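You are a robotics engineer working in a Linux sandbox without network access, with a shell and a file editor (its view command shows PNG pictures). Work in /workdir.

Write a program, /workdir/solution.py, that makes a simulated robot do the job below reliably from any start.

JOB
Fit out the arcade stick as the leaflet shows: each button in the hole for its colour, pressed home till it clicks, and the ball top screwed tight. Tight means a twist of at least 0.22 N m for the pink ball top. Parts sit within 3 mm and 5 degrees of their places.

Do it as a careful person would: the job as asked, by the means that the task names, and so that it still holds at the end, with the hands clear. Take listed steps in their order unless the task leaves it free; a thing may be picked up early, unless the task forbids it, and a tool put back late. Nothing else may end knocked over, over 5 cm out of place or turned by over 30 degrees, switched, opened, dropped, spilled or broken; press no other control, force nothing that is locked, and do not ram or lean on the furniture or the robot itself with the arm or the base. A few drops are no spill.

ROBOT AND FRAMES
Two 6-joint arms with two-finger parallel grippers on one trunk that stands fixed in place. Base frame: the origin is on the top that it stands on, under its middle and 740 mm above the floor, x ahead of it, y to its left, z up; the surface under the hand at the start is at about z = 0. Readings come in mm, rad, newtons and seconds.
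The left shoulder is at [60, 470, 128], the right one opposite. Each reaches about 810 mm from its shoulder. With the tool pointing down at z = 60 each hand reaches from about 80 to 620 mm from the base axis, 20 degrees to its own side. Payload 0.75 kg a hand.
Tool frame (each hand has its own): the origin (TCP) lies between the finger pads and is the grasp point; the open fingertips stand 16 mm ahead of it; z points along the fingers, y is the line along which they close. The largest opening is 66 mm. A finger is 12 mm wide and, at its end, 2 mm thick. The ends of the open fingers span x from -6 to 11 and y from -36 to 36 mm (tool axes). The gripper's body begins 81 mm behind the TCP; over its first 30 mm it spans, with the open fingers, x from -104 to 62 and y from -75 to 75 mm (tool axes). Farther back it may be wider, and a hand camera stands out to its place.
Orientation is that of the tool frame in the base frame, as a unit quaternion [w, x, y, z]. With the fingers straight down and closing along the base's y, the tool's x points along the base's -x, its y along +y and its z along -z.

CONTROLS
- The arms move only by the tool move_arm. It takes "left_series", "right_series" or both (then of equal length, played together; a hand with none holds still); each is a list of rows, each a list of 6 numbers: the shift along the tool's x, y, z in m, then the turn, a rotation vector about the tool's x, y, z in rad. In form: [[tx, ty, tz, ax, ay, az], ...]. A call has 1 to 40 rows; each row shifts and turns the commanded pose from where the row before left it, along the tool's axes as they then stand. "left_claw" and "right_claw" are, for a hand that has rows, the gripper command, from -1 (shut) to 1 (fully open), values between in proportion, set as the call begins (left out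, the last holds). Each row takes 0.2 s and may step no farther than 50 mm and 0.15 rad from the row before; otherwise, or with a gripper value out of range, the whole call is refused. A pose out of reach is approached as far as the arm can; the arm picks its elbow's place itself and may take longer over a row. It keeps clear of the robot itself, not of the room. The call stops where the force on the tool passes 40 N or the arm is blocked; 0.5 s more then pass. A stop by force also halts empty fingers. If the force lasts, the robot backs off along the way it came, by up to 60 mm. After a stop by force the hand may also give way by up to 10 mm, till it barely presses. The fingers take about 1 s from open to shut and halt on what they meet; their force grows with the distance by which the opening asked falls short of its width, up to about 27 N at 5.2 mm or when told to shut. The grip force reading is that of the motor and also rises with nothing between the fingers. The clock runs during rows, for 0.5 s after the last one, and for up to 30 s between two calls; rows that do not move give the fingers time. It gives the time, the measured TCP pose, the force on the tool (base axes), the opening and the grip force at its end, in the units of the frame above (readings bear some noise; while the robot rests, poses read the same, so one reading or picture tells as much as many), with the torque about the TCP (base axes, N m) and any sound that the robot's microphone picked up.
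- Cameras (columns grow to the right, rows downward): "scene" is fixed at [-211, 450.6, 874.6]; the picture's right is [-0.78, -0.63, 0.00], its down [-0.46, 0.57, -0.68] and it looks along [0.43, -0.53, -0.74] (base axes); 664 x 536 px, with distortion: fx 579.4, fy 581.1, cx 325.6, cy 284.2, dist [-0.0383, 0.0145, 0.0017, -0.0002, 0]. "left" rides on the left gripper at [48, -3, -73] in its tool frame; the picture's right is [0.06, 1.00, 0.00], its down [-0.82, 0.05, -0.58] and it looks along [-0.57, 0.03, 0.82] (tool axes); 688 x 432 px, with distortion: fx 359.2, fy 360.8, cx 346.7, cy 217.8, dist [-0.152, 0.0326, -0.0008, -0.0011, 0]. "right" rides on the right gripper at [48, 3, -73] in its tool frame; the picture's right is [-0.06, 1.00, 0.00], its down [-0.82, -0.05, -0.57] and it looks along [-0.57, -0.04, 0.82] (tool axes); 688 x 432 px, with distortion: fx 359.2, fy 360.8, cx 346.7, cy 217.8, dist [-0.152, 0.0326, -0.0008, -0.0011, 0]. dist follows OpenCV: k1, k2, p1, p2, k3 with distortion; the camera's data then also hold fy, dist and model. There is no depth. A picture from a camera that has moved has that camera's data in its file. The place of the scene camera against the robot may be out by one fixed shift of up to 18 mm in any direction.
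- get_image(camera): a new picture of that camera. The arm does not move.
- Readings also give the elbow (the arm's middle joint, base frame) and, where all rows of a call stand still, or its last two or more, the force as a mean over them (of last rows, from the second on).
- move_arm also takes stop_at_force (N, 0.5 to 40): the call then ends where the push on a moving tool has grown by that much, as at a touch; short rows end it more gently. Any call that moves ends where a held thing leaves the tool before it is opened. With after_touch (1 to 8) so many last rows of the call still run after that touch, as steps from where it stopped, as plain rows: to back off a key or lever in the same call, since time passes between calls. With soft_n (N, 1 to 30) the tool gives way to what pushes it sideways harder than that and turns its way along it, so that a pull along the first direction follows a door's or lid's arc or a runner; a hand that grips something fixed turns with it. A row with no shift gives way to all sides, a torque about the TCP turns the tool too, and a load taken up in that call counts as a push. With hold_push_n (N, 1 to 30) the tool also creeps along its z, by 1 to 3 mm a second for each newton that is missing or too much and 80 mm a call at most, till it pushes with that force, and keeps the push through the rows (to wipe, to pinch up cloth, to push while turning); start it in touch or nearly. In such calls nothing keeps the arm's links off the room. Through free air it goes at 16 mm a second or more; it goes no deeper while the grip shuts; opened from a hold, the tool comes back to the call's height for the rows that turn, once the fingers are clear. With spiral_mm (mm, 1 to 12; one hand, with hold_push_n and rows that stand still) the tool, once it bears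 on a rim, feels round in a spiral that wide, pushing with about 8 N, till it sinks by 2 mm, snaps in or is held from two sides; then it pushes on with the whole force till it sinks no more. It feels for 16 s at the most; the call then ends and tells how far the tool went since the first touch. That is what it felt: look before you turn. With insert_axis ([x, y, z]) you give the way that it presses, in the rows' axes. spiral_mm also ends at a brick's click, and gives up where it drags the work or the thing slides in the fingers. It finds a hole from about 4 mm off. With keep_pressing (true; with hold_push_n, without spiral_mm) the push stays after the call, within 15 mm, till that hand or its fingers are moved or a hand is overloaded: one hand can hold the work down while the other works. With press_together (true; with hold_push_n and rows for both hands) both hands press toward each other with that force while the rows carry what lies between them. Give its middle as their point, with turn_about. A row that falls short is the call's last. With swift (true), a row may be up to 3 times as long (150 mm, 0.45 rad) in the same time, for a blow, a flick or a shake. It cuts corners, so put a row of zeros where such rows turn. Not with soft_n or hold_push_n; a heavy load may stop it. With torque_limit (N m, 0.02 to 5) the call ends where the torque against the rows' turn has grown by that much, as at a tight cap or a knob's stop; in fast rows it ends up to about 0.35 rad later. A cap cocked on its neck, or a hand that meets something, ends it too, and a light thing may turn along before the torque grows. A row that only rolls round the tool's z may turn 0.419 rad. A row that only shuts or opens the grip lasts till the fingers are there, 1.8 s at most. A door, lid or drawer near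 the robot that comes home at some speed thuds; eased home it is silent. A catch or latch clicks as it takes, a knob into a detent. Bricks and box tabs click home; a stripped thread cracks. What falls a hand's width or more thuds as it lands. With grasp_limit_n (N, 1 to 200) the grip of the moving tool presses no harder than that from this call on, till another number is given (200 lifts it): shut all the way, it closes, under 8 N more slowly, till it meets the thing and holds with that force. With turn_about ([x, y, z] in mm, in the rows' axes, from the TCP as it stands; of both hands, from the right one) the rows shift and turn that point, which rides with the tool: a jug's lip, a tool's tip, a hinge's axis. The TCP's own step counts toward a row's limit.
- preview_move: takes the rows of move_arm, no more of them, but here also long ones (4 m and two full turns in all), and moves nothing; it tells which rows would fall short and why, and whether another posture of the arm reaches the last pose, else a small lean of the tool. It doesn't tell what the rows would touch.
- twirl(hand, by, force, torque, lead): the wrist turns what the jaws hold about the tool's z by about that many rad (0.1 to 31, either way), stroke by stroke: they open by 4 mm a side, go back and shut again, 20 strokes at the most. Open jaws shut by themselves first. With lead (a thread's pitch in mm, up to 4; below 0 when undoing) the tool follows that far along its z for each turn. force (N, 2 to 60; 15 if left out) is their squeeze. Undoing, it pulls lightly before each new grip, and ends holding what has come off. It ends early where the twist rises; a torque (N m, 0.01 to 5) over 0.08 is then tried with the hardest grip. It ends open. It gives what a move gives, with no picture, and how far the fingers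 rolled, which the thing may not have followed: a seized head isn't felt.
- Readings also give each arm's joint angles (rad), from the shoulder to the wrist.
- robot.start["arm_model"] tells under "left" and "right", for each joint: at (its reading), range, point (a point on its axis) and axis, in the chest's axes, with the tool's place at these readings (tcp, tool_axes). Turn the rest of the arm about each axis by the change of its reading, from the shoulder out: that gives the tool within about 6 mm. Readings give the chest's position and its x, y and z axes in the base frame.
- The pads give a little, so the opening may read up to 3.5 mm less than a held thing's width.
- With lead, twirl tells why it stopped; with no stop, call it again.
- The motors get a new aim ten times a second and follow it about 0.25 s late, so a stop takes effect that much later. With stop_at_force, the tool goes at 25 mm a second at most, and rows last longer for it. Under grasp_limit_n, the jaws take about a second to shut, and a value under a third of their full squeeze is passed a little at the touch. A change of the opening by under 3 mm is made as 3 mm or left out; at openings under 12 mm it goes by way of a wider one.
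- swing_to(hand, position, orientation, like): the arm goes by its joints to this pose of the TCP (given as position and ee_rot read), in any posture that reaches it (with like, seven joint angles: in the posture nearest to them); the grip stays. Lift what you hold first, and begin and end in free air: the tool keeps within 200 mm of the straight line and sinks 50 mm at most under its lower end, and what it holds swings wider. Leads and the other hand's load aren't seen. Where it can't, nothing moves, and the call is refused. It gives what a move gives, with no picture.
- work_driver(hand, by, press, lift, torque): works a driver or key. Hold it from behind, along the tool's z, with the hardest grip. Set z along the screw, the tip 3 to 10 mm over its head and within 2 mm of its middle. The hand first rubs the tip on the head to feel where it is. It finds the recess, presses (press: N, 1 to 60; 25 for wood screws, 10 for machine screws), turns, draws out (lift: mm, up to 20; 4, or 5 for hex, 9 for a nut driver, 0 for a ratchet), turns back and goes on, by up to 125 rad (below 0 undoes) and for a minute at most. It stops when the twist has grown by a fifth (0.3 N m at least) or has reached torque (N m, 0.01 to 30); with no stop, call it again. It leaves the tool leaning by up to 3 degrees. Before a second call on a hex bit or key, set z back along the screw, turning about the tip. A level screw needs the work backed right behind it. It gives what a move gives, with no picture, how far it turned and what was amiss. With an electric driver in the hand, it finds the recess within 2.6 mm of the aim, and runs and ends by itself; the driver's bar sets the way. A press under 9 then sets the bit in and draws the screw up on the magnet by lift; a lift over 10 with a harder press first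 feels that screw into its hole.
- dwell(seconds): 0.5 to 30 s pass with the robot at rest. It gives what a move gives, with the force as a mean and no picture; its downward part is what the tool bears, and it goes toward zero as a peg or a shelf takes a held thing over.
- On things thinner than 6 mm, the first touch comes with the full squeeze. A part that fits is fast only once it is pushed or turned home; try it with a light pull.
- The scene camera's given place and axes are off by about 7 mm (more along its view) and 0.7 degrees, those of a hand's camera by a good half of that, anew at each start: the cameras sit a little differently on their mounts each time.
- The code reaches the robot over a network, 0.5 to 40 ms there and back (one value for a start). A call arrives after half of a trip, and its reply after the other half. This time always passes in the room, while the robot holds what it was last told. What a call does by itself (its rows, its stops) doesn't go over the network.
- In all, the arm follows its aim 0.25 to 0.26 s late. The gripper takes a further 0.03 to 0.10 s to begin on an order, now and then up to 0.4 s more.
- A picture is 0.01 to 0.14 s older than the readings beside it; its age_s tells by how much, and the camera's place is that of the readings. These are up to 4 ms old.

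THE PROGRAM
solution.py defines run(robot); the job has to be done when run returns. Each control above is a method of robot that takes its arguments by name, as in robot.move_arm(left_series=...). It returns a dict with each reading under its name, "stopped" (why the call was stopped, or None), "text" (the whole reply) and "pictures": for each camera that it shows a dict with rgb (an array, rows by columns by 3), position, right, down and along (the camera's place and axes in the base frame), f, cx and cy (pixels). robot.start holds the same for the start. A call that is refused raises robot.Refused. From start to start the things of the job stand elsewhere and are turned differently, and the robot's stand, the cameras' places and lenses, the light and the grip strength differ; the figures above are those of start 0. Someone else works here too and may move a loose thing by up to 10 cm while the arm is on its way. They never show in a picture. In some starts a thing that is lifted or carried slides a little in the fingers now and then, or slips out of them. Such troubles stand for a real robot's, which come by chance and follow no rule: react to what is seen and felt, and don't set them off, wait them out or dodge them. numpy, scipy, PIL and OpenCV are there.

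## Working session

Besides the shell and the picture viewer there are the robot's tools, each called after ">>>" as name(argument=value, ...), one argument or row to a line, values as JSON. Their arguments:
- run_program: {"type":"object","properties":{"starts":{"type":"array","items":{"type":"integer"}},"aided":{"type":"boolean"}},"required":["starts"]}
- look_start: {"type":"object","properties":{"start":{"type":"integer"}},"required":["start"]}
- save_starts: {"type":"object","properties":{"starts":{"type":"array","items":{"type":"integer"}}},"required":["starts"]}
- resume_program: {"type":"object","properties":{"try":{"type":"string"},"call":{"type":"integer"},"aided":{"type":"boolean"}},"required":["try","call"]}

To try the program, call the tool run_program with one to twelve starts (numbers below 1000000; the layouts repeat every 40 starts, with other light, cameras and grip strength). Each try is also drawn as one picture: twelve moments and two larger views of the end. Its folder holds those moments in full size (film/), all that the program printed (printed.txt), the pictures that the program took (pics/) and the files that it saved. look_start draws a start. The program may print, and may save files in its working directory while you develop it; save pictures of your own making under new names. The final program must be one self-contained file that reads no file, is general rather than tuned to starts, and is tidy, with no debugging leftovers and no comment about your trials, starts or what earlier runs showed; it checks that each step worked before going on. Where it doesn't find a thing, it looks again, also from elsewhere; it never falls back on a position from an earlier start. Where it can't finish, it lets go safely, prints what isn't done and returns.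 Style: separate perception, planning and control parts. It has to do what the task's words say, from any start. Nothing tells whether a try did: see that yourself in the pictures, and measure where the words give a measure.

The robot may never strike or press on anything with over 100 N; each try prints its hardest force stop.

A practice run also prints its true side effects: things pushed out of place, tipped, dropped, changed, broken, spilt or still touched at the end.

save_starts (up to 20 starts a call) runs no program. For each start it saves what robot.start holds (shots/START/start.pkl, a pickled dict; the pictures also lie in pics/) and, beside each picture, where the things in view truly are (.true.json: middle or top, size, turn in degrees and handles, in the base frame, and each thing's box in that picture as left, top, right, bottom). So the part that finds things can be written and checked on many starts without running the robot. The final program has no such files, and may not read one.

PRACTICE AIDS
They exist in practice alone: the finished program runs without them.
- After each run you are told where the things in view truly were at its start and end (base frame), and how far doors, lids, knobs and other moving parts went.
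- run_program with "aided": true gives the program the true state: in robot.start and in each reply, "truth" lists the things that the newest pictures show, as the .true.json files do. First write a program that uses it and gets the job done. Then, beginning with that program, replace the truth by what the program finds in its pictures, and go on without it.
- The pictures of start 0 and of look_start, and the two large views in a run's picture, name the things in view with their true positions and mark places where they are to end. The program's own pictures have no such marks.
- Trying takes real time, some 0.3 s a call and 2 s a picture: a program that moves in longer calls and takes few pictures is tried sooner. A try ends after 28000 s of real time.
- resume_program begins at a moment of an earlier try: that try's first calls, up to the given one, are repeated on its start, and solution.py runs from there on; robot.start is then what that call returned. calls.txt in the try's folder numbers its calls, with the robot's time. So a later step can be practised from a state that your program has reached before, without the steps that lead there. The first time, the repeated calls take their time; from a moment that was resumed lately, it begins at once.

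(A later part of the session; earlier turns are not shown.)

```bash
cd /workdir && cat dev/src/d_parts.py; cat dev/build.py dev/e10.py; ls dev/*.py | tr '\n' ' '
```

```text
# ---- the parts ----------------------------------------------------------------------


def contour(shape, eye, count=56):
    """The outline and marks of a shape as seen from eye, in the shape's frame.

    Returns points, their tangents, and which of them lie on marks.
    """
    profile, ring = shape.profile, circle(count)
    face = unit(np.diff(profile, axis=0) @ [[0, -1], [1, 0]])
    lift = face[:, 1] * (eye[2] - profile[:-1, 1]) - face[:, 0] * profile[:-1, 0]
    facing = np.outer(face[:, 0], ring @ eye) + lift[:, None] > 0
    rows = []
    for k in range(1, len(profile) - 1):
        if face[k - 1, 0] * face[k, 1] > face[k - 1, 1] * face[k, 0]:
            shown = facing[k - 1] | facing[k] if k in shape.creases else facing[k - 1] != facing[k]
            rows += [(profile[k, 0] * a + profile[k, 1] * UP, [a[1], -a[0], 0], False) for a in ring[shown]]
    for k in np.flatnonzero(np.abs(lift) < face[:, 0] * norm(eye[:2])):
        spread, side = np.arccos(-lift[k] / (face[k, 0] * norm(eye[:2]))), profile[k + 1] - profile[k]
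        stations = int(norm(side) / shape.spacing)
        for a in (bearing(np.arctan2(eye[1], eye[0]) + way * spread) for way in (-1, 1)):
            for radius, height in profile[k] + (np.arange(stations)[:, None] + 0.5) / max(stations, 1) * side:
                rows.append((radius * a + height * UP, unit(side[0] * a + side[1] * UP), False))
    for radius, height in shape.marks:
        rows += [(radius * a + height * UP, [a[1], -a[0], 0], True) for a in ring[::2]]
    points, tangents, marked = (np.array(column) for column in zip(*rows))
    reach = np.arange(1.0, 45.0)
    ray = points[:, None] + unit(eye - points)[:, None] * reach[:, None]
    width = np.interp(ray[..., 2], profile[:, 1] + 1e-6 * np.arange(len(profile)), profile[:, 0], 0, 0)
    clear = (np.hypot(ray[..., 0], ray[..., 1]) > width - 0.25).all(axis=1) & (points[:, 2] < shape.dome)
    return points[clear], tangents[clear], marked[clear]


def part_edges(picture, shape, hidden, to_camera, reach, above=-1.0, count=56):
    """The shape's edges in the picture, of its points that lie higher than above."""
    points, tangents, marked = contour(shape, inverse(to_camera)[:3, 3], count)
    pixels, normals, inside = outline_in(picture, to_camera, points, tangents)
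    inside &= ~picture.lookup(hidden, pixels) & (points[:, 2] > above)
    offsets, lines = scan_lines(pixels, normals, reach)
    values = np.array([sample(picture.smooth[..., k], lines) for k in range(3)])
    steps = np.array([step_of(v) for v in values]) / np.sqrt(values.mean(axis=(0, 2)) + 4)[:, None]
    shade = steps.mean(axis=0)
    change = np.sqrt(shade ** 2 + 3 * ((steps - shade) ** 2).mean(axis=0))
    response = np.where(marked[:, None], shade, change)
    offset, height = peak_of(response * (1 - 0.35 * (offsets / reach) ** 2), offsets)
    ok = inside & (height > 0.45)
    return Edges(points[ok], (pixels + offset[:, None] * normals)[ok], normals[ok], int(inside.sum()))


def silhouette(picture, shape, to_camera, above=0.0, margin=1.5):
    """The pixels that a shape may cover, from the height above upwards."""
    rings = [circle(20) * (radius + margin) + max(height, above) * UP for radius, height in shape.profile]
    seen = carry(to_camera, np.vstack(rings))
    mask = picture.blank()
    if unit(seen)[:, 2].max() > 0.55:
        cv2.fillConvexPoly(mask, cv2.convexHull(picture.project(seen).round().astype(np.int32)), 1)
    return mask > 0


def fit_part(picture, shape, hidden, guess, spread, reaches, above=-1.0):
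    """Fit a part, guessed in the camera's frame, that may shift and tilt about its grip by the five spreads.

    Returns its pose and the share of its outline that agrees with the picture.
    """
    pivot = pose(None, shape.grip[0] * UP)

    def place(x):
        return guess @ pivot @ small_pose(np.r_[x, 0]) @ inverse(pivot)

    x, _, agreeing, sought = fit_to_edges(picture, place, lambda T, r: part_edges(picture, shape, hidden, T, r, above),
                                          np.zeros(5), np.diag(spread) ** 2, reaches)
    return place(x), agreeing / max(sought, 36)


def has_colour(kind, rgb):
    hue, saturation, brightness = cv2.cvtColor(np.float32(rgb).reshape(1, -1, 3) / 255, cv2.COLOR_RGB2HSV)[0].T
    glare = kind.glares & (saturation < 0.17) & (brightness > 0.8)
    return glare | (((hue - kind.hue[0]) % 360 <= kind.hue[1] - kind.hue[0])
                    & (saturation >= kind.saturation[0]) & (saturation <= kind.saturation[1])
                    & (brightness >= kind.brightness[0]) & (brightness <= kind.brightness[1]))


def colours_round(picture, to_camera, middles, radius):
    """The colours at eight points of a level circle round each of these points."""
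    return picture.lookup(picture.smooth, picture.project(carry(to_camera, middles[:, None] + radius * circle(8))))


def colour_shares(picture, kind, to_camera, middles):
    """The share of a circle round each of these points, on top of a part there, that has the kind's colour."""
    colours = colours_round(picture, to_camera, middles, 0.58 * kind.shape.radius)
    return has_colour(kind, colours).reshape(-1, 8).mean(axis=1)


def colour_is_right(picture, kind, hidden, to_camera):
    """Whether a part with this pose has the kind's colour.

    The washer and the ball top differ in their middles. White is common, so a white part has to be well in sight.
    """
    covered = silhouette(picture, kind.shape, to_camera, margin=-1.5)
    colours = picture.smooth[covered & ~hidden]
    if len(colours) < 30 or has_colour(kind, colours).mean() < kind.share:
        return False
    core, ring = (colours_round(picture, to_camera, kind.shape.rim * UP[None], share * kind.shape.radius)[0]
                  for share in (0.18, 0.58))
    if kind is DUST_WASHER:
        return np.median(np.linalg.norm(core - ring, axis=1)) > 35
    if kind is BALL_TOP:
        return has_colour(kind, core).mean() >= 0.5
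    if kind is WHITE:
        return has_colour(ORANGE, colours).mean() < 0.1 and len(colours) > 0.8 * covered.sum()
    return True


def facing_circles(middles, radius, count):
    """Circles round these points that face the origin."""
    ring, across = circle(count) * radius, unit(np.cross(middles, [0, 1, 0]))
    return middles[:, None] + ring[:, :1] * across[:, None] + ring[:, 1:2] * np.cross(unit(middles), across)[:, None]


def outline_scores(picture, hidden, pixels, normals):
    """How well each row of pixels, with these normals, follows the picture's edges."""
    shown = picture.shows(pixels) & ~picture.lookup(hidden, pixels)
    agreement = (picture.lookup(picture.edge_field, pixels) * (normals @ [1, -1j]) ** 2).real
    return (agreement * shown).sum(axis=1) / np.maximum(shown.sum(axis=1), 0.75 * pixels.shape[1])


def rim_scores(picture, shape, hidden, to_camera, middles):
    """How well a circle of the shape's size round each of these points follows the picture's edges."""
    seen, level = carry(to_camera, middles), shape.radius * circle(24) @ to_camera[:3, :3].T
    pixels = picture.project(facing_circles(seen, shape.radius, 24) if shape is BALL else seen[:, None] + level)
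    tangents = unit(np.roll(pixels, 1, axis=1) - np.roll(pixels, -1, axis=1))
    return outline_scores(picture, hidden, pixels, tangents[..., ::-1] * [1, -1])


def in_sight(picture, hidden, to_camera, points):
    """Those of the points that the picture shows."""
    seen = carry(to_camera, points)
    pixels = picture.project(seen)
    return points[picture.shows(pixels) & (unit(seen)[:, 2] > 0.6) & ~picture.lookup(hidden, pixels)]


@dataclass(eq=False)
class Part:
    """A loose part, with its pose in the base frame."""
    kind: Kind
    pose: np.ndarray
    quality: float = 0.0
    sure: bool = True  # which way up it is
    examined: bool = False  # from several sides

    @property
    def foot(self):
        return self.pose[:3, 3]

    @property
    def middle(self):
        return carry(self.pose, self.kind.shape.height / 2 * UP)

    @property
    def tilt(self):
        return angle_between(self.pose[:3, 2], UP)

    @property
    def bottom(self):
        """The height of its lowest point."""
        return self.foot[2] + (self.kind.shape.profile @ [-np.sin(self.tilt), np.cos(self.tilt)]).min()

    @property
    def stands(self):
        return self.kind is DUST_WASHER or (self.sure and self.tilt < STEADY_TILT)

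    def width(self, direction):
        """Its size in a direction that runs along it or across it."""
        return self.kind.shape.height if abs(self.pose[:3, 2] @ direction) > 0.9 else 2 * self.kind.shape.radius

    def turned(self, axis):
        """The same part at the same place, with another axis."""
        turn = pose(turn_onto(self.pose[:3, 2], axis), self.middle)
        return replace(self, pose=turn @ shifted(self.pose, -self.middle))

    def overlaps(self, other):
        return norm((self.middle - other.middle)[:2]) < 0.7 * (self.kind.shape.radius + other.kind.shape.radius)
    def __repr__(self): return "%s %s q%.2f" % (self.kind.name, self.foot.round(1), self.quality) + ("" if self.stands else " FALLEN%s %d axis %s" % ("" if self.sure else "?", np.degrees(self.tilt), self.pose[:3, 2].round(2))) #DEV


def find_standing(picture, hidden, to_camera, kind, middles):
    """The parts of a kind that stand upright with the middle of their rim at about one of these places."""
    shape, camera, found = kind.shape, inverse(to_camera), []
    middles = in_sight(picture, hidden, to_camera, middles)
    if len(middles):
        middles = middles[colour_shares(picture, kind, to_camera, middles) > 0.4]
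    scores = rim_scores(picture, shape, hidden, to_camera, middles) if len(middles) else np.zeros(0)
    for _ in range(5):
        if not (scores > 0.35).any():
            break
        middle = middles[scores.argmax()]
        score = scores.max() #DEV
        scores = np.where(np.linalg.norm((middles - middle)[:, :2], axis=1) < 1.5 * shape.radius, 0, scores)
        guess = to_camera @ pose(None, middle - shape.rim * UP)
        fitted, quality = fit_part(picture, shape, hidden, guess, (3, 3, 1.5, 0.01, 0.01), (4, 3, 2, 2))
        TRIED.append((kind.name, (camera @ fitted)[:3, 3], score, quality, colour_is_right(picture, kind, hidden, fitted))) #DEV
        if quality > kind.outline and colour_is_right(picture, kind, hidden, fitted):
            found.append(Part(kind, camera @ fitted, quality))
    return found


def blob_scores(picture, kind, to_camera, middles):
    """How clearly a spot of the kind's colour and size stands out at each of these points."""
    shape, seen = kind.shape, carry(to_camera, middles)
    inside, outside = (picture.lookup(picture.smooth, picture.project(facing_circles(seen, radius, 12)))
                       for radius in (0.6 * shape.radius, np.hypot(shape.radius, shape.height / 2) + 1))
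    contrast = np.linalg.norm(np.sqrt(outside) - np.sqrt(np.median(inside, axis=1))[:, None], axis=2)
    return has_colour(kind, inside).reshape(-1, 12).mean(axis=1) * np.minimum(contrast / 2.5, 1).mean(axis=1)


def ways_to_lie(picture, shape, hidden, to_camera, middle):
    """Poses, in the camera's frame, of a part with its middle near a point. The likeliest come first."""
    steps = np.arange(-9, 9.1, 0.9)
    shifts = np.stack(np.meshgrid(steps, steps, [0.0]), axis=-1).reshape(-1, 3)
    slides = picture.project(carry(to_camera, middle + shifts)) - picture.project(carry(to_camera, middle))
    rests = ((0.0, 1), (0.6, 10), (1.47, 36), (2.13, 16), (2.55, 10), (np.pi, 1))
    guesses = []
    for tilt, count in ((0.0, 1), (np.pi / 2, 36)) if shape is TOPPLED[SLEEVE] else rests:
        for way in circle(count):
            T = pose(rot(tilt * way), middle) @ pose(None, -shape.height / 2 * UP)
            points, tangents, _ = contour(shape, inverse(to_camera @ T)[:3, 3])
            pixels, normals, _ = outline_in(picture, to_camera @ T, points, tangents)
            scores = outline_scores(picture, hidden, pixels + slides[:, None], normals)
            guesses.append((scores.max(), to_camera @ shifted(T, shifts[scores.argmax()])))
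    return [T for _, T in sorted(guesses, key=lambda guess: -guess[0])]


def fit_toppled(picture, shape, hidden, guess, turn):
    """Fit a part that may lie in any way. Returns its pose and how well it agrees with the picture, from 0 to 1."""
    fitted, quality = fit_part(picture, shape, hidden, guess, (3, 3, 3, turn, turn), (8, 5, 3, 2, 2))
    pixels, normals, _ = outline_in(picture, fitted, *contour(shape, inverse(fitted)[:3, 3])[:2])
    return fitted, (quality + outline_scores(picture, hidden, pixels[None], normals)[0]) / 2


def find_toppled(picture, hidden, to_camera, kind, middles):
    """The likeliest ways in which parts of a kind may lie with their middle at about one of these places."""
    shape, camera, found = TOPPLED[kind.shape], inverse(to_camera), []
    looks, middles = LYING_SLEEVE if kind is SHAFT_SLEEVE else kind, in_sight(picture, hidden, to_camera, middles)
    scores = blob_scores(picture, looks, to_camera, middles) if len(middles) else np.zeros(0)
    for _ in range(5):
        if not (scores > 0.5).any():
            break
        near = np.linalg.norm(middles - middles[scores.argmax()], axis=1) < 15
        middle = middles[near & (scores > 0.9 * scores.max())].mean(axis=0)
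        scores = np.where(near, 0, scores)
        for guess in ways_to_lie(picture, shape, hidden, to_camera, middle)[:8]:
            fitted, quality = fit_toppled(picture, shape, hidden, guess, 0.15)
            if quality > 0.55 and colour_is_right(picture, looks, hidden, fitted):
                found.append(Part(kind, camera @ fitted, quality, False))
    return sorted(found, key=lambda part: -part.quality)


def find_hole(picture, hidden, to_camera, ball):
    """How clearly the dark hole of the ball top shows, and the ball's axis by it."""
    centre, heights, angles = carry(ball.pose, BALL.rim * UP), np.linspace(-1, 1, 4000), 2.4 * np.arange(4000)
    ways = np.c_[np.sqrt(1 - heights ** 2)[:, None] * np.c_[np.cos(angles), np.sin(angles)], heights]
    ways = ways[ways @ unit(inverse(to_camera)[:3, 3] - centre) > 0.42]
    inner, outer = (picture.project(carry(to_camera, centre + facing_circles(BALL.rim * ways, radius, 12)))
                    for radius in (1.7, 4.5))
    contrast = np.log(sample(picture.grey, outer).min(axis=1) / sample(picture.grey, inner).mean(axis=1) + 1e-6)
    contrast *= (picture.shows(outer) & ~picture.lookup(hidden, outer)).all(axis=1)
    return contrast.max(), -ways[contrast.argmax()]


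TRIED = [] #DEV
import sys, glob, re
def core(dev=True):
    fs=sorted(glob.glob('/workdir/dev/src/*.py')); T={f.split('/')[-1][0]:open(f).read() for f in fs}
    s=T.pop('a').replace('#KIT\n',T.pop('b'))+''.join(T[k] for k in sorted(T))
    if not dev: s=''.join(l for l in s.splitlines(True) if '#DEV' not in l)
    return s
if __name__=='__main__':
    a=sys.argv[1:]
    open('/workdir/dev/core.py','w').write(core())
    if a==['final']: s=core(False).rstrip()+'\n'
    else: s=core()+open('/workdir/dev/devtools.py').read()+''.join(open(f).read() for f in a)
    compile(s,'solution.py','exec'); open('/workdir/solution.py','w').write(s)
_run=run
def run(robot):
    try:
        _run(robot); truth(JOB[0])
    except Exception: traceback.print_exc(file=sys.stdout)
    finally: save_log(); print(' '*2100+'.')
dev/an1.py dev/an2.py dev/an3.py dev/an4.py dev/ba1.py dev/build.py dev/cal1.py dev/col.py dev/col0.py dev/col2.py dev/core.py dev/core_only.py dev/devtools.py dev/dims.py dev/dims2.py dev/dims3.py dev/e1.py dev/e10.py dev/e11.py dev/e12.py dev/e13.py dev/e14.py dev/e15.py dev/e16.py dev/e17.py dev/e2.py dev/e2b.py dev/e3.py dev/e4.py dev/e5.py dev/e6.py dev/e7.py dev/e8.py dev/e9.py dev/ed.py dev/fa.py dev/fb.py dev/fc.py dev/fd.py dev/fe.py dev/ff.py dev/fg.py dev/fh.py dev/fi.py dev/final_033.py dev/final_040.py dev/finger0.py dev/finger1.py dev/fj.py dev/fk.py dev/fl.py dev/fm.py dev/fn.py dev/fv.py dev/geo0.py dev/kin0.py dev/lib0.py dev/lint.py dev/lp.py dev/ph.py dev/ph2.py dev/ph3.py dev/reach.py dev/sheet.py dev/sm.py dev/st.py dev/t1.py dev/t2.py dev/t_cal.py dev/t_find.py dev/track0.py dev/vcase.py dev/vis0.py dev/viz.py dev/wb.py dev/wb2.py 
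```

```bash
cd /workdir && cat dev/devtools.py dev/ed.py; cat dev/e17.py | head -60; grep -h "sunk.*dust washer" runs/0{29,31,33,40,41}_*/printed.txt | sed -E 's/q [0-9.]+ \(.*//' | awk '{$1="";$2="";print}' | sort -t't' -k2 | cut -c1-110 | sed -E 's/.*(sunk.*tilt ([0-9.]+).*)/\2 \1/' | sort -n | tail -25
```

```text
import pickle, time, sys, traceback
np.set_printoptions(precision=2, suppress=True, linewidth=200)
LOG=dict(calls=[],views=[]); JOB=[None]
class Rec:
    """logs calls"""
    def __init__(s,robot): s.r=robot; s.start=robot.start; s.Refused=robot.Refused; s.last=robot.start
    def __getattr__(s,name):
        def f(**k):
            r=getattr(s.r,name)(**k); LOG['calls'].append((name,k,{a:b for a,b in r.items() if a!='pictures'}))
            if 'clock' in r: s.last=r
            if name=='move_arm' and (r['stopped'] or 'heard' in r['text'] or 'out of reach' in r['text']): note('   <<',extra(r))
            return r
        return f
def extra(r):
    return ' | '.join(l for l in r['text'].split('\n') if not l.startswith(('left_','right_','chest','clock','left joints','right joints')))
def note(*a):
    print('[%d %.0fs]'%(len(LOG['calls']),JOB[0].robot.last['clock'] if JOB[0] else 0),*a)
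_view=Arm.view
def view(self):
    v=_view(self); b=JOB[0].bench; cal=b.calibration; h=b.held[self.hand]
    LOG['views'].append(dict(call=len(LOG['calls']),hand=self.hand,q=v.q,gap=v.gap,f=v.picture.focal,c=v.picture.centre,dist=v.picture.dist,x=cal.x.copy(),tint=cal.tint[self.hand],P=cal.covariance.copy(),
        seated={k:n.name for k,n in b.seated.items()},stack=[k.name for k in b.stack],loose=[(p.kind.name,p.pose.copy()) for p in b.loose],held=h and (h.kind.name,h.pose.copy())))
    return v
Arm.view=view
def truth(J,name='',cam='scene'):
    r=J.robot.get_image(camera=cam)
    for t in r.get('truth',[]):
        if name in t['name']: print('   truth',t['name'],t['centre'],'in case',carry(inverse(J.bench.case),t['centre']),t.get('foot_top_z'),'tilt',t.get('tilt'),'yaw',t.get('yaw'))
def start_job(robot):
    JOB[0]=Job(Rec(robot)); LOG['model']=robot.start['arm_model']; return JOB[0]
def save_log(): pickle.dump(LOG,open('log.pkl','wb'))
def sub(path, old, new):
    path='/workdir/dev/src/'+path; s=open(path).read(); assert s.count(old)==1,(path,old,s.count(old)); open(path,'w').write(s.replace(old,new))
def between(path, a, b, new):
    path='/workdir/dev/src/'+path; s=open(path).read(); assert s.count(a)==1,(a,s.count(a)); i=s.index(a); j=s.index(b,i) if b else len(s); open(path,'w').write(s[:i]+new+s[j:])
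B,C,D,E_,F,G,H,I='b_kit.py c_vision.py d_parts.py e_case.py f_bench.py g_plan.py h_arm.py i_job.py'.split()
_run=run
SEED=0
DROPS=lambda rng:[BALL_TOP,[SHAFT_SLEEVE,DUST_WASHER,RED,WHITE,BLUE][rng.integers(5)]]
_carry_to=Job.carry_to
def run(robot):
    """the whole job, with some parts let go on their way"""
    rng=np.random.default_rng(int(robot.start['right_position'][0]*10)+SEED); todo=list(DROPS(rng))
    def carry_to(J,arm,seat):
        held=J.bench.held[arm.hand]
        if held.kind in todo:
            todo.remove(held.kind)
            here=arm.tool[:3,3]; at=here+rng.uniform(0.0,0.9)*(carry(J.bench.case,seat)-here); at[2]=J.planner.cruising_height()+rng.uniform(5,25)
            lean=rng.choice([0.0,0.75]) if held.kind is not BALL_TOP else 0.9
            J.travel(arm,J.planner.within_reach(arm.hand,pose(pointing_down(arm.chain.outward(at)+rng.uniform(-.5,.5),lean),at),0.93))
            arm.grip(60); arm.grip(0)
            note('=== DROPPED',held.kind.name); truth(J,held.kind.name.split()[-2])
            raise Stopped('dropped')
        return _carry_to(J,arm,seat)
    Job.carry_to=carry_to
    try:
        _run(robot); truth(JOB[0])
    except Exception: traceback.print_exc(file=sys.stdout)
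    finally: save_log(); print(' '*2100+'.')
```

```bash
cd /workdir && grep -h "dust washer" runs/041_start18{3,4,5,7}/printed.txt | cut -c1-190; sed -n 1,200p dev/src/c_vision.py
```

```text
[18 49s] survey left [330.  352.5 210. ] [shaft sleeve [313.  185.1   1. ] q1.00, dust washer [328.7 260.6  17.1] q1.00, ball top [344.2 333.8   5.6] q1.00]
[20 54s] survey left [190.  352.5 210. ] [dust washer [327.9 261.   16.3] q1.00, ball top [344.3 334.3   4.2] q1.00, small orange button [213.9 209.9   6.8] q0.95, small white button [245.  
[104 245s] survey left [300.  70. 210.] [shaft sleeve [311.8 187.9   1.5] q1.00, dust washer [327.3 258.5  18.2] q1.00, ball top [343.9 333.    5.2] q1.00]
[323 632s] ROUTE dust washer None left 0.0 None
[325 638s] hover dust washer [326.9 260.3  15.5] q1.00 moved [-1.16  2.42 -1.3 ]
[343 668s] fitted dust washer q 0.85 colour 0.88 (array([ 0.6 , -0.  , -0.55]), np.float64(0.0))
[18 48s] survey left [330.  352.5 210. ] [dust washer [336.1 239.9  18.8] q1.00, ball top [327.  314.2   5.9] q1.00, shaft sleeve [346.3 161.5   1.1] q0.89]
[20 53s] survey left [190.  352.5 210. ] [small orange button [245.1 151.8   5.4] q1.00, dust washer [335.9 238.7  16.6] q1.00, ball top [326.6 313.4   5. ] q1.00, small white button [226.5 
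[67 136s] survey left [300.  70. 210.] [dust washer [333.9 240.3  17.1] q1.00, ball top [325.1 316.5   3.5] q1.00, small white button [235.1 227.    6.9] q0.90]
[282 516s] ROUTE dust washer None left 10.0 None
[284 522s] hover dust washer [334.3 242.2  16.8] q1.00 moved [ 0.37  1.84 -0.33]
[306 560s] fitted dust washer q 0.89 colour 0.88 (array([-0.08, -1.13, -1.64]), np.float64(0.0))
[18 50s] survey left [330.  352.5 210. ] [dust washer [329.5 231.1  17.2] q1.00, ball top [315.8 305.1   4.9] q1.00, shaft sleeve [343.6 155.    2.3] q0.94]
[307 579s] ROUTE dust washer None left 20.0 None
[310 589s] hover dust washer [328.  235.7  17.5] q0.99 moved [-2.26  2.35  0.8 ]
[330 624s] fitted dust washer q 0.77 colour 0.88 (array([ 0.11, -0.21, -1.33]), np.float64(0.1))
[18 50s] survey left [330.  352.5 210. ] [shaft sleeve [293.  107.9   1.4] q1.00, dust washer [302.4 183.6  15. ] q1.00, ball top [311.7 258.1   3.5] q1.00]
[287 535s] ROUTE dust washer None left 10.0 None
[289 541s] hover dust washer [301.2 183.2  15.3] q1.00 moved [-0.09  0.69 -1.3 ]
[314 588s] fitted dust washer q 0.89 colour 0.88 (array([-0.36, -0.01, -0.76]), np.float64(0.1))
# =====================================================================================
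# Perception
# =====================================================================================

# Where each hand's camera is meant to sit on its tool.
MOUNT = {"left": pose(rot(np.radians([-28.05, -26.42, 83.62])), [47.62, -2.88, -72.27]),
         "right": pose(rot(np.radians([-26.88, -28.51, 90.21])), [47.73, 2.89, -72.64])}

# Corners of a finger's outline in the tool frame, y from its inner face.
FINGER_FAR_ROOT = np.array([-27.36, 7.11, -54.5])
FINGER_FAR_TIP = np.array([-1.55, -0.10, 16.15])
FINGER_NEAR_TIP = np.array([8.10, -0.07, 16.05])
FINGER_OUTER_TIP = np.array([8.06, 2.50, 16.05])
FINGER_OUTER_ROOT = np.array([19.67, 26.05, -40.2])


class Picture:
    """One camera picture with its lens model. The tint is the colour that grey has in it."""

    def __init__(self, data, tint=np.ones(3)):
        self.rgb = np.minimum(data["rgb"] * (tint.max() / tint), 255)
        self.height, self.width = self.rgb.shape[:2]
        self.focal = np.array([data["f"], data.get("fy", data["f"])], float)
        self.centre = np.array([data["cx"], data["cy"]], float)
        self.dist = np.array(data.get("dist", np.zeros(5)), float)
        axes = np.array([data["right"], data["down"], data["along"]]).T
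        self.read_pose = pose(Rotation.from_matrix(axes).as_matrix(), data["position"])
        self.smooth = cv2.GaussianBlur(self.rgb.astype(np.float32), (0, 0), 0.7)
        self.grey = self.smooth.mean(axis=2)
        self.blueness = self.smooth[..., 2] - self.smooth[..., :2].mean(axis=2)

    @cached_property
    def edge_field(self):
        """Per pixel a complex number: its angle is twice that of the edge's normal, its size at most 1."""
        tone = cv2.GaussianBlur(np.sqrt(self.smooth + 4), (0, 0), 0.9)
        slope = cv2.Sobel(tone, -1, 1, 0, scale=1 / 8) + 1j * cv2.Sobel(tone, -1, 0, 1, scale=1 / 8)
        field = (slope ** 2).mean(axis=2)
        return field / (np.abs(field) + 0.12 ** 2)

    def project(self, points):
        """Pixels of points that are given in the camera's frame."""
        depth = np.maximum(points[..., 2], 1.0)
        x, y = points[..., 0] / depth, points[..., 1] / depth
        r = np.minimum(x * x + y * y, 2.5)
        k1, k2, p1, p2 = self.dist[:4]
        k = 1 + k1 * r + k2 * r * r
        u = x * k + 2 * p1 * x * y + p2 * (r + 2 * x * x)
        v = y * k + p1 * (r + 2 * y * y) + 2 * p2 * x * y
        return np.stack([u, v], axis=-1) * self.focal + self.centre

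    def shows(self, pixels, margin=2.0):
        return ((pixels[..., 0] > margin) & (pixels[..., 0] < self.width - 1 - margin)
                & (pixels[..., 1] > margin) & (pixels[..., 1] < self.height - 1 - margin))

    def lookup(self, plane, pixels):
        """The plane's values at the nearest pixels."""
        i = np.clip(np.round(pixels), 0, [self.width - 1, self.height - 1]).astype(int)
        return plane[i[..., 1], i[..., 0]]

    def blank(self):
        return np.zeros((self.height, self.width), np.uint8)


def sample(plane, pixels):
    return map_coordinates(plane, [pixels[..., 1], pixels[..., 0]], order=1, mode="nearest")


def grown(mask, by):
    return cv2.dilate(mask.astype(np.uint8), np.ones((2 * by + 1, 2 * by + 1), np.uint8)) > 0


def scan_lines(pixels, normals, reach):
    """Offsets, a quarter pixel apart, and the pixels at them across an outline."""
    offsets = np.arange(-reach - 2, reach + 2.01, 0.25)
    return offsets[8:-8], pixels[:, None] + normals[:, None] * offsets[None, :, None]


def step_of(values):
    return values[:, 12:-4] - values[:, 4:-12]


def ridge_of(values):
    return values[:, 8:-8] - 0.5 * (values[:, 16:] + values[:, :-16])


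def peak_of(response, offsets):
    """Offset and height of each row's peak; the height is 0 where it lies at the row's end."""
    best, height = response.argmax(axis=1), response.max(axis=1)
    near = np.abs(np.arange(len(offsets))[None] - best[:, None]) <= 6
    weight = np.clip(response - 0.6 * height[:, None], 0, None) * near
    inner = (best > 0) & (best < len(offsets) - 1)
    return weight @ offsets / np.maximum(weight.sum(axis=1), 1e-9), height * inner


@dataclass
class Edges:
    """Points of a model's outline with the pixels where the picture shows them."""
    points: np.ndarray
    pixels: np.ndarray
    normals: np.ndarray
    sought: int

    @staticmethod
    def joined(some):
        return Edges(*(np.vstack([getattr(e, name) for e in some]) for name in ("points", "pixels", "normals")),
                     sum(e.sought for e in some))

    def misfit(self, picture, to_camera):
        return ((picture.project(carry(to_camera, self.points)) - self.pixels) * self.normals).sum(axis=1)


def outline_in(picture, to_camera, points, tangents):
    """Pixels and picture normals of model points, and which of them lie in the picture."""
    seen = carry(to_camera, points)
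    pixels = picture.project(seen)
    along = unit(picture.project(carry(to_camera, points + 0.01 * tangents)) - pixels)
    inside = picture.shows(pixels, 4) & (unit(seen)[:, 2] > 0.55)
    return pixels, np.c_[along[:, 1], -along[:, 0]], inside


def fit_to_edges(picture, place, find_edges, start, covariance, reaches, guess=None, noise=0.5):
    """Fit the numbers x, known as start +- covariance, so that the model at place(x) lies on its edges.

    Returns x, its covariance, the number of edge points that agree and the number looked for.
    """
    x, prior = np.array(start if guess is None else guess, float), np.linalg.inv(covariance)
    information, agreeing, sought = prior, 0, 0
    nudges = 1e-5 * np.eye(6)
    for reach in reaches:
        edges = find_edges(place(x), reach)
        if len(edges.points) < 6:
            return np.array(start, float), covariance, 0, edges.sought
        back = inverse(place(x))
        H = np.array([six(back @ place(x + d)) for d in 1e-5 * np.eye(len(x))]).T / 1e-5
        for _ in range(4):
            T = place(x)
            misfit = edges.misfit(picture, T)
            J = np.array([edges.misfit(picture, T @ small_pose(d)) - misfit for d in nudges]).T / 1e-5 @ H
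            weight = 1 / (1 + (misfit / max(0.5, reach / 4)) ** 2) / max(noise, reach / 4) ** 2
            information = prior + J.T @ (J * weight[:, None])
            x = x - np.linalg.solve(information, J.T @ (weight * misfit) + prior @ (x - start))
        agreeing, sought = int((np.abs(edges.misfit(picture, place(x))) < 1.0).sum()), edges.sought
    return x, np.linalg.inv(information), agreeing, sought


# ---- the robot's own fingers --------------------------------------------------------


def finger_outline(gap):
    """Points and tangents of the straight edges of both fingers, in the tool frame."""
    lines = ((FINGER_OUTER_TIP, FINGER_OUTER_ROOT, 18), (FINGER_FAR_TIP, FINGER_NEAR_TIP, 8),
             (FINGER_FAR_ROOT, FINGER_FAR_TIP, 18))
    points, tangents = [], []
    for side in (1, -1):
        for a, b, count in lines:
            share = np.linspace(0.12, 0.88, count)[:, None]
            points.append((a + share * (b - a) + [0, gap / 2, 0]) * [1, side, 1])
            tangents.append(np.tile(unit(b - a) * [side, 1, side], (count, 1)))
    return np.vstack(points), np.vstack(tangents)


def finger_edges(picture, gap, to_camera, reach):
    points, tangents = finger_outline(gap)
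    pixels, normals, inside = outline_in(picture, to_camera, points, tangents)
    offsets, lines = scan_lines(pixels, normals, reach)
    offset, height = peak_of(step_of(sample(picture.grey, lines)), offsets)
    ok = inside & (height > 12)
    return Edges(points[ok], (pixels + offset[:, None] * normals)[ok], normals[ok], int(inside.sum()))


def rough_mount_shift(picture, hand, gap):
    """Search widely for the shift of the camera on its mount that puts the fingers where they show."""
    points, tangents = finger_outline(gap)
    to_camera = inverse(MOUNT[hand])
    normals = outline_in(picture, to_camera, points, tangents)[1]
    across = np.arange(-10, 10.1, 0.8)
    grid = np.stack(np.meshgrid(across, across, np.arange(-16, 16.1, 2.0)), axis=-1).reshape(-1, 3)
    pixels = picture.project(carry(to_camera, points)[None] - grid[:, None])
    shade = np.log(picture.grey + 10)
    contrast = sample(shade, pixels + 3 * normals) - sample(shade, pixels - 3 * normals)
    return MOUNT[hand][:3, :3] @ grid[np.clip(contrast, -0.6, 0.6).sum(axis=1).argmax()]


def finger_mask(picture, gap, to_camera, margin=5):
    """The pixels that the fingers and their carriages may cover."""
    mask = picture.blank()
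    corners = np.array([FINGER_FAR_ROOT, FINGER_FAR_TIP, FINGER_NEAR_TIP, FINGER_OUTER_TIP, FINGER_OUTER_ROOT])
    for side in (1, -1):
        c = (corners + [0, gap / 2, 0]) * [1, side, 1]
        line = picture.project(carry(to_camera, np.vstack([np.linspace(a, b, 10) for a, b in zip(c, c[1:])])))
        edge, below = picture.width / 2 + side * picture.width, 2 * picture.height
        knuckle = line[-1, 1] - (0 if gap > 50 else 35)
        rest = [[line[-1, 0], knuckle], [edge, knuckle], [edge, below], [line[0, 0], below]]
        cv2.fillPoly(mask, [np.vstack([line, rest]).round().astype(np.int32)], 1)
    return grown(mask, margin)


def finger_tint(picture, gap, to_camera):
    """The colour that the grey fingers have in a picture."""
    inside = ~grown(~finger_mask(picture, gap, to_camera, 0), 8)
```

```bash
cd /workdir && ls -d runs/0{29,31,33,40,41}_* 2>/dev/null | wc -l; for d in runs/0{29,31,33,40,41}_*; do awk -v d=$d '/hover dust washer/{f=1} /fitted dust washer/{f=0} f&&/sunk/{print d, $0}' $d/printed.txt; done | sed -E 's/runs\///; s/\([0-9]+, [0-9]+\).*//' | cut -c1-135 > /tmp/w.txt; wc -l /tmp/w.txt; sed -E 's/.*tilt ([0-9.]+).*/\1 &/' /tmp/w.txt | sort -n | tail -14; echo; awk '{print $1}' /tmp/w.txt | uniq -c | awk '$1>1'; sed -n '/hover dust washer/,/fitted dust washer/p' runs/041_start187/printed.txt | cut -c1-170
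```

```text
58
83 /tmp/w.txt
3.4 040_start171 [288 536s] sunk [ 0.84 -1.15  0.03] tilt 3.4 in hand [ 2.26  0.21 12.8 ] [-6.88 -1.54] q 0.94 
3.8 040_start178 [345 639s] sunk [-0.37 -0.21 -4.35] tilt 3.8 in hand [ 1.64  0.08 13.53] [-8.86 -4.71] q 0.84 
4.6 040_start175 [330 600s] sunk [-0.11 -0.12 -5.47] tilt 4.6 in hand [ 3.31  0.22 13.44] [ 1.58 -4.19] q 0.80 
5.2 033_start163 [317 570s] sunk [ 0.57 -0.67 -5.16] tilt 5.2 in hand [ 3.96 -0.22 13.3 ] [2.26 4.64] q 0.78 
5.6 031_start157 [307 550s] sunk [ 0.   -0.88 -0.22] tilt 5.6 in hand [ 4.46  0.02 12.41] [-5.56  0.36] q 0.84 
5.8 033_start167 [287 516s] sunk [ 0.28 -3.14 -0.68] tilt 5.8 in hand [ 4.44  0.04 12.37] [-7.33 -0.49] q 0.93 
5.9 029_start143 [346 623s] sunk [ 0.33 -0.86 -6.  ] tilt 5.9 in hand [ 3.63 -0.1  12.64] [2.05 4.95] q 0.79 
5.9 040_start174 [311 592s] sunk [-1.62  0.5  -5.65] tilt 5.9 in hand [ 4.63 -0.04 16.73] [-6.37 -1.41] q 0.79 
6.3 033_start157 [287 519s] sunk [ 1.04  0.1  -3.51] tilt 6.3 in hand [ 4.38  0.17 13.17] [ 4.61 -5.17] q 0.86 
6.3 033_start169 [357 652s] sunk [-0.66 -0.99  0.23] tilt 6.3 in hand [-0.4  -0.32 15.71] [-7.46  1.52] q 0.91 
8.4 041_start186 [346 658s] sunk [-0.05 -0.53 -6.22] tilt 8.4 in hand [ 3.78 -0.03 16.17] [-8.91 -2.25] q 0.78 
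8.7 040_start178 [333 618s] sunk [ 0.78 -0.3  -0.87] tilt 8.7 in hand [ 2.34  0.16 12.65] [-8.46 -4.81] q 0.72 
10.3 031_start155 [288 511s] sunk [-0.68  1.64 -7.23] tilt 10.3 in hand [ 4.24 -0.03 12.38] [-9.58 -0.85] q 0.87 
10.6 031_start156 [344 624s] sunk [-0.44 -0.95 -7.66] tilt 10.6 in hand [-4.33  0.61 17.52] [-10.72  -0.41] q 0.75 

      3 029_start144
      2 029_start145
      2 029_start147
      3 029_start150
      2 031_start141
      4 031_start147
      5 031_start156
      2 031_start157
      2 033_start167
      2 033_start169
      3 040_start171
      2 040_start172
      2 040_start173
      2 040_start178
      2 040_start180
      2 041_start185
      2 041_start187
      2 041_start190
[289 541s] hover dust washer [301.2 183.2  15.3] q1.00 moved [-0.09  0.69 -1.3 ]
[290 544s] down [-1.13  0.52  0.07]
[291 546s] gripped 36.6
[293 551s] carried in hand [ 5.43 -0.03 12.29] [-8.42  2.25] q 0.77 gap 36.6
[297 557s] line up [ 0.47 -0.54  0.25] tilt 1.2 in hand [ 5.28 -0.07 12.74] [-7.86  1.58] q 0.78 (259, 265)
[301 563s] line up [ 0.24  0.43 -2.64] tilt 1.5 in hand [ 5.4   0.01 12.96] [-9.11  1.06] q 0.75 (221, 223)
[303 567s] line up [ 0.44 -0.41  1.44] tilt 0.2 in hand [ 5.39  0.03 12.87] [-9.37  1.13] q 0.80 (222, 227)
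[305 572s] sunk [ 0.6  -3.32 -0.77] tilt 0.6 in hand [ 5.42  0.02 12.98] [-9.15  1.25] q 0.77 (207, 212) [-0.8 12.   0.7]
[308 577s] line up [-0.43 -0.01  1.3 ] tilt 0.3 in hand [ 5.47  0.01 12.92] [-9.25  0.99] q 0.75 (222, 226)
[310 583s] sunk [-0.21  0.61 -3.04] tilt 0.2 in hand [ 5.48  0.02 12.89] [-9.41  1.14] q 0.77 (206, 210) [-1.1 -0.2  1. ]
[314 588s] fitted dust washer q 0.89 colour 0.88 (array([-0.36, -0.01, -0.76]), np.float64(0.1))
```

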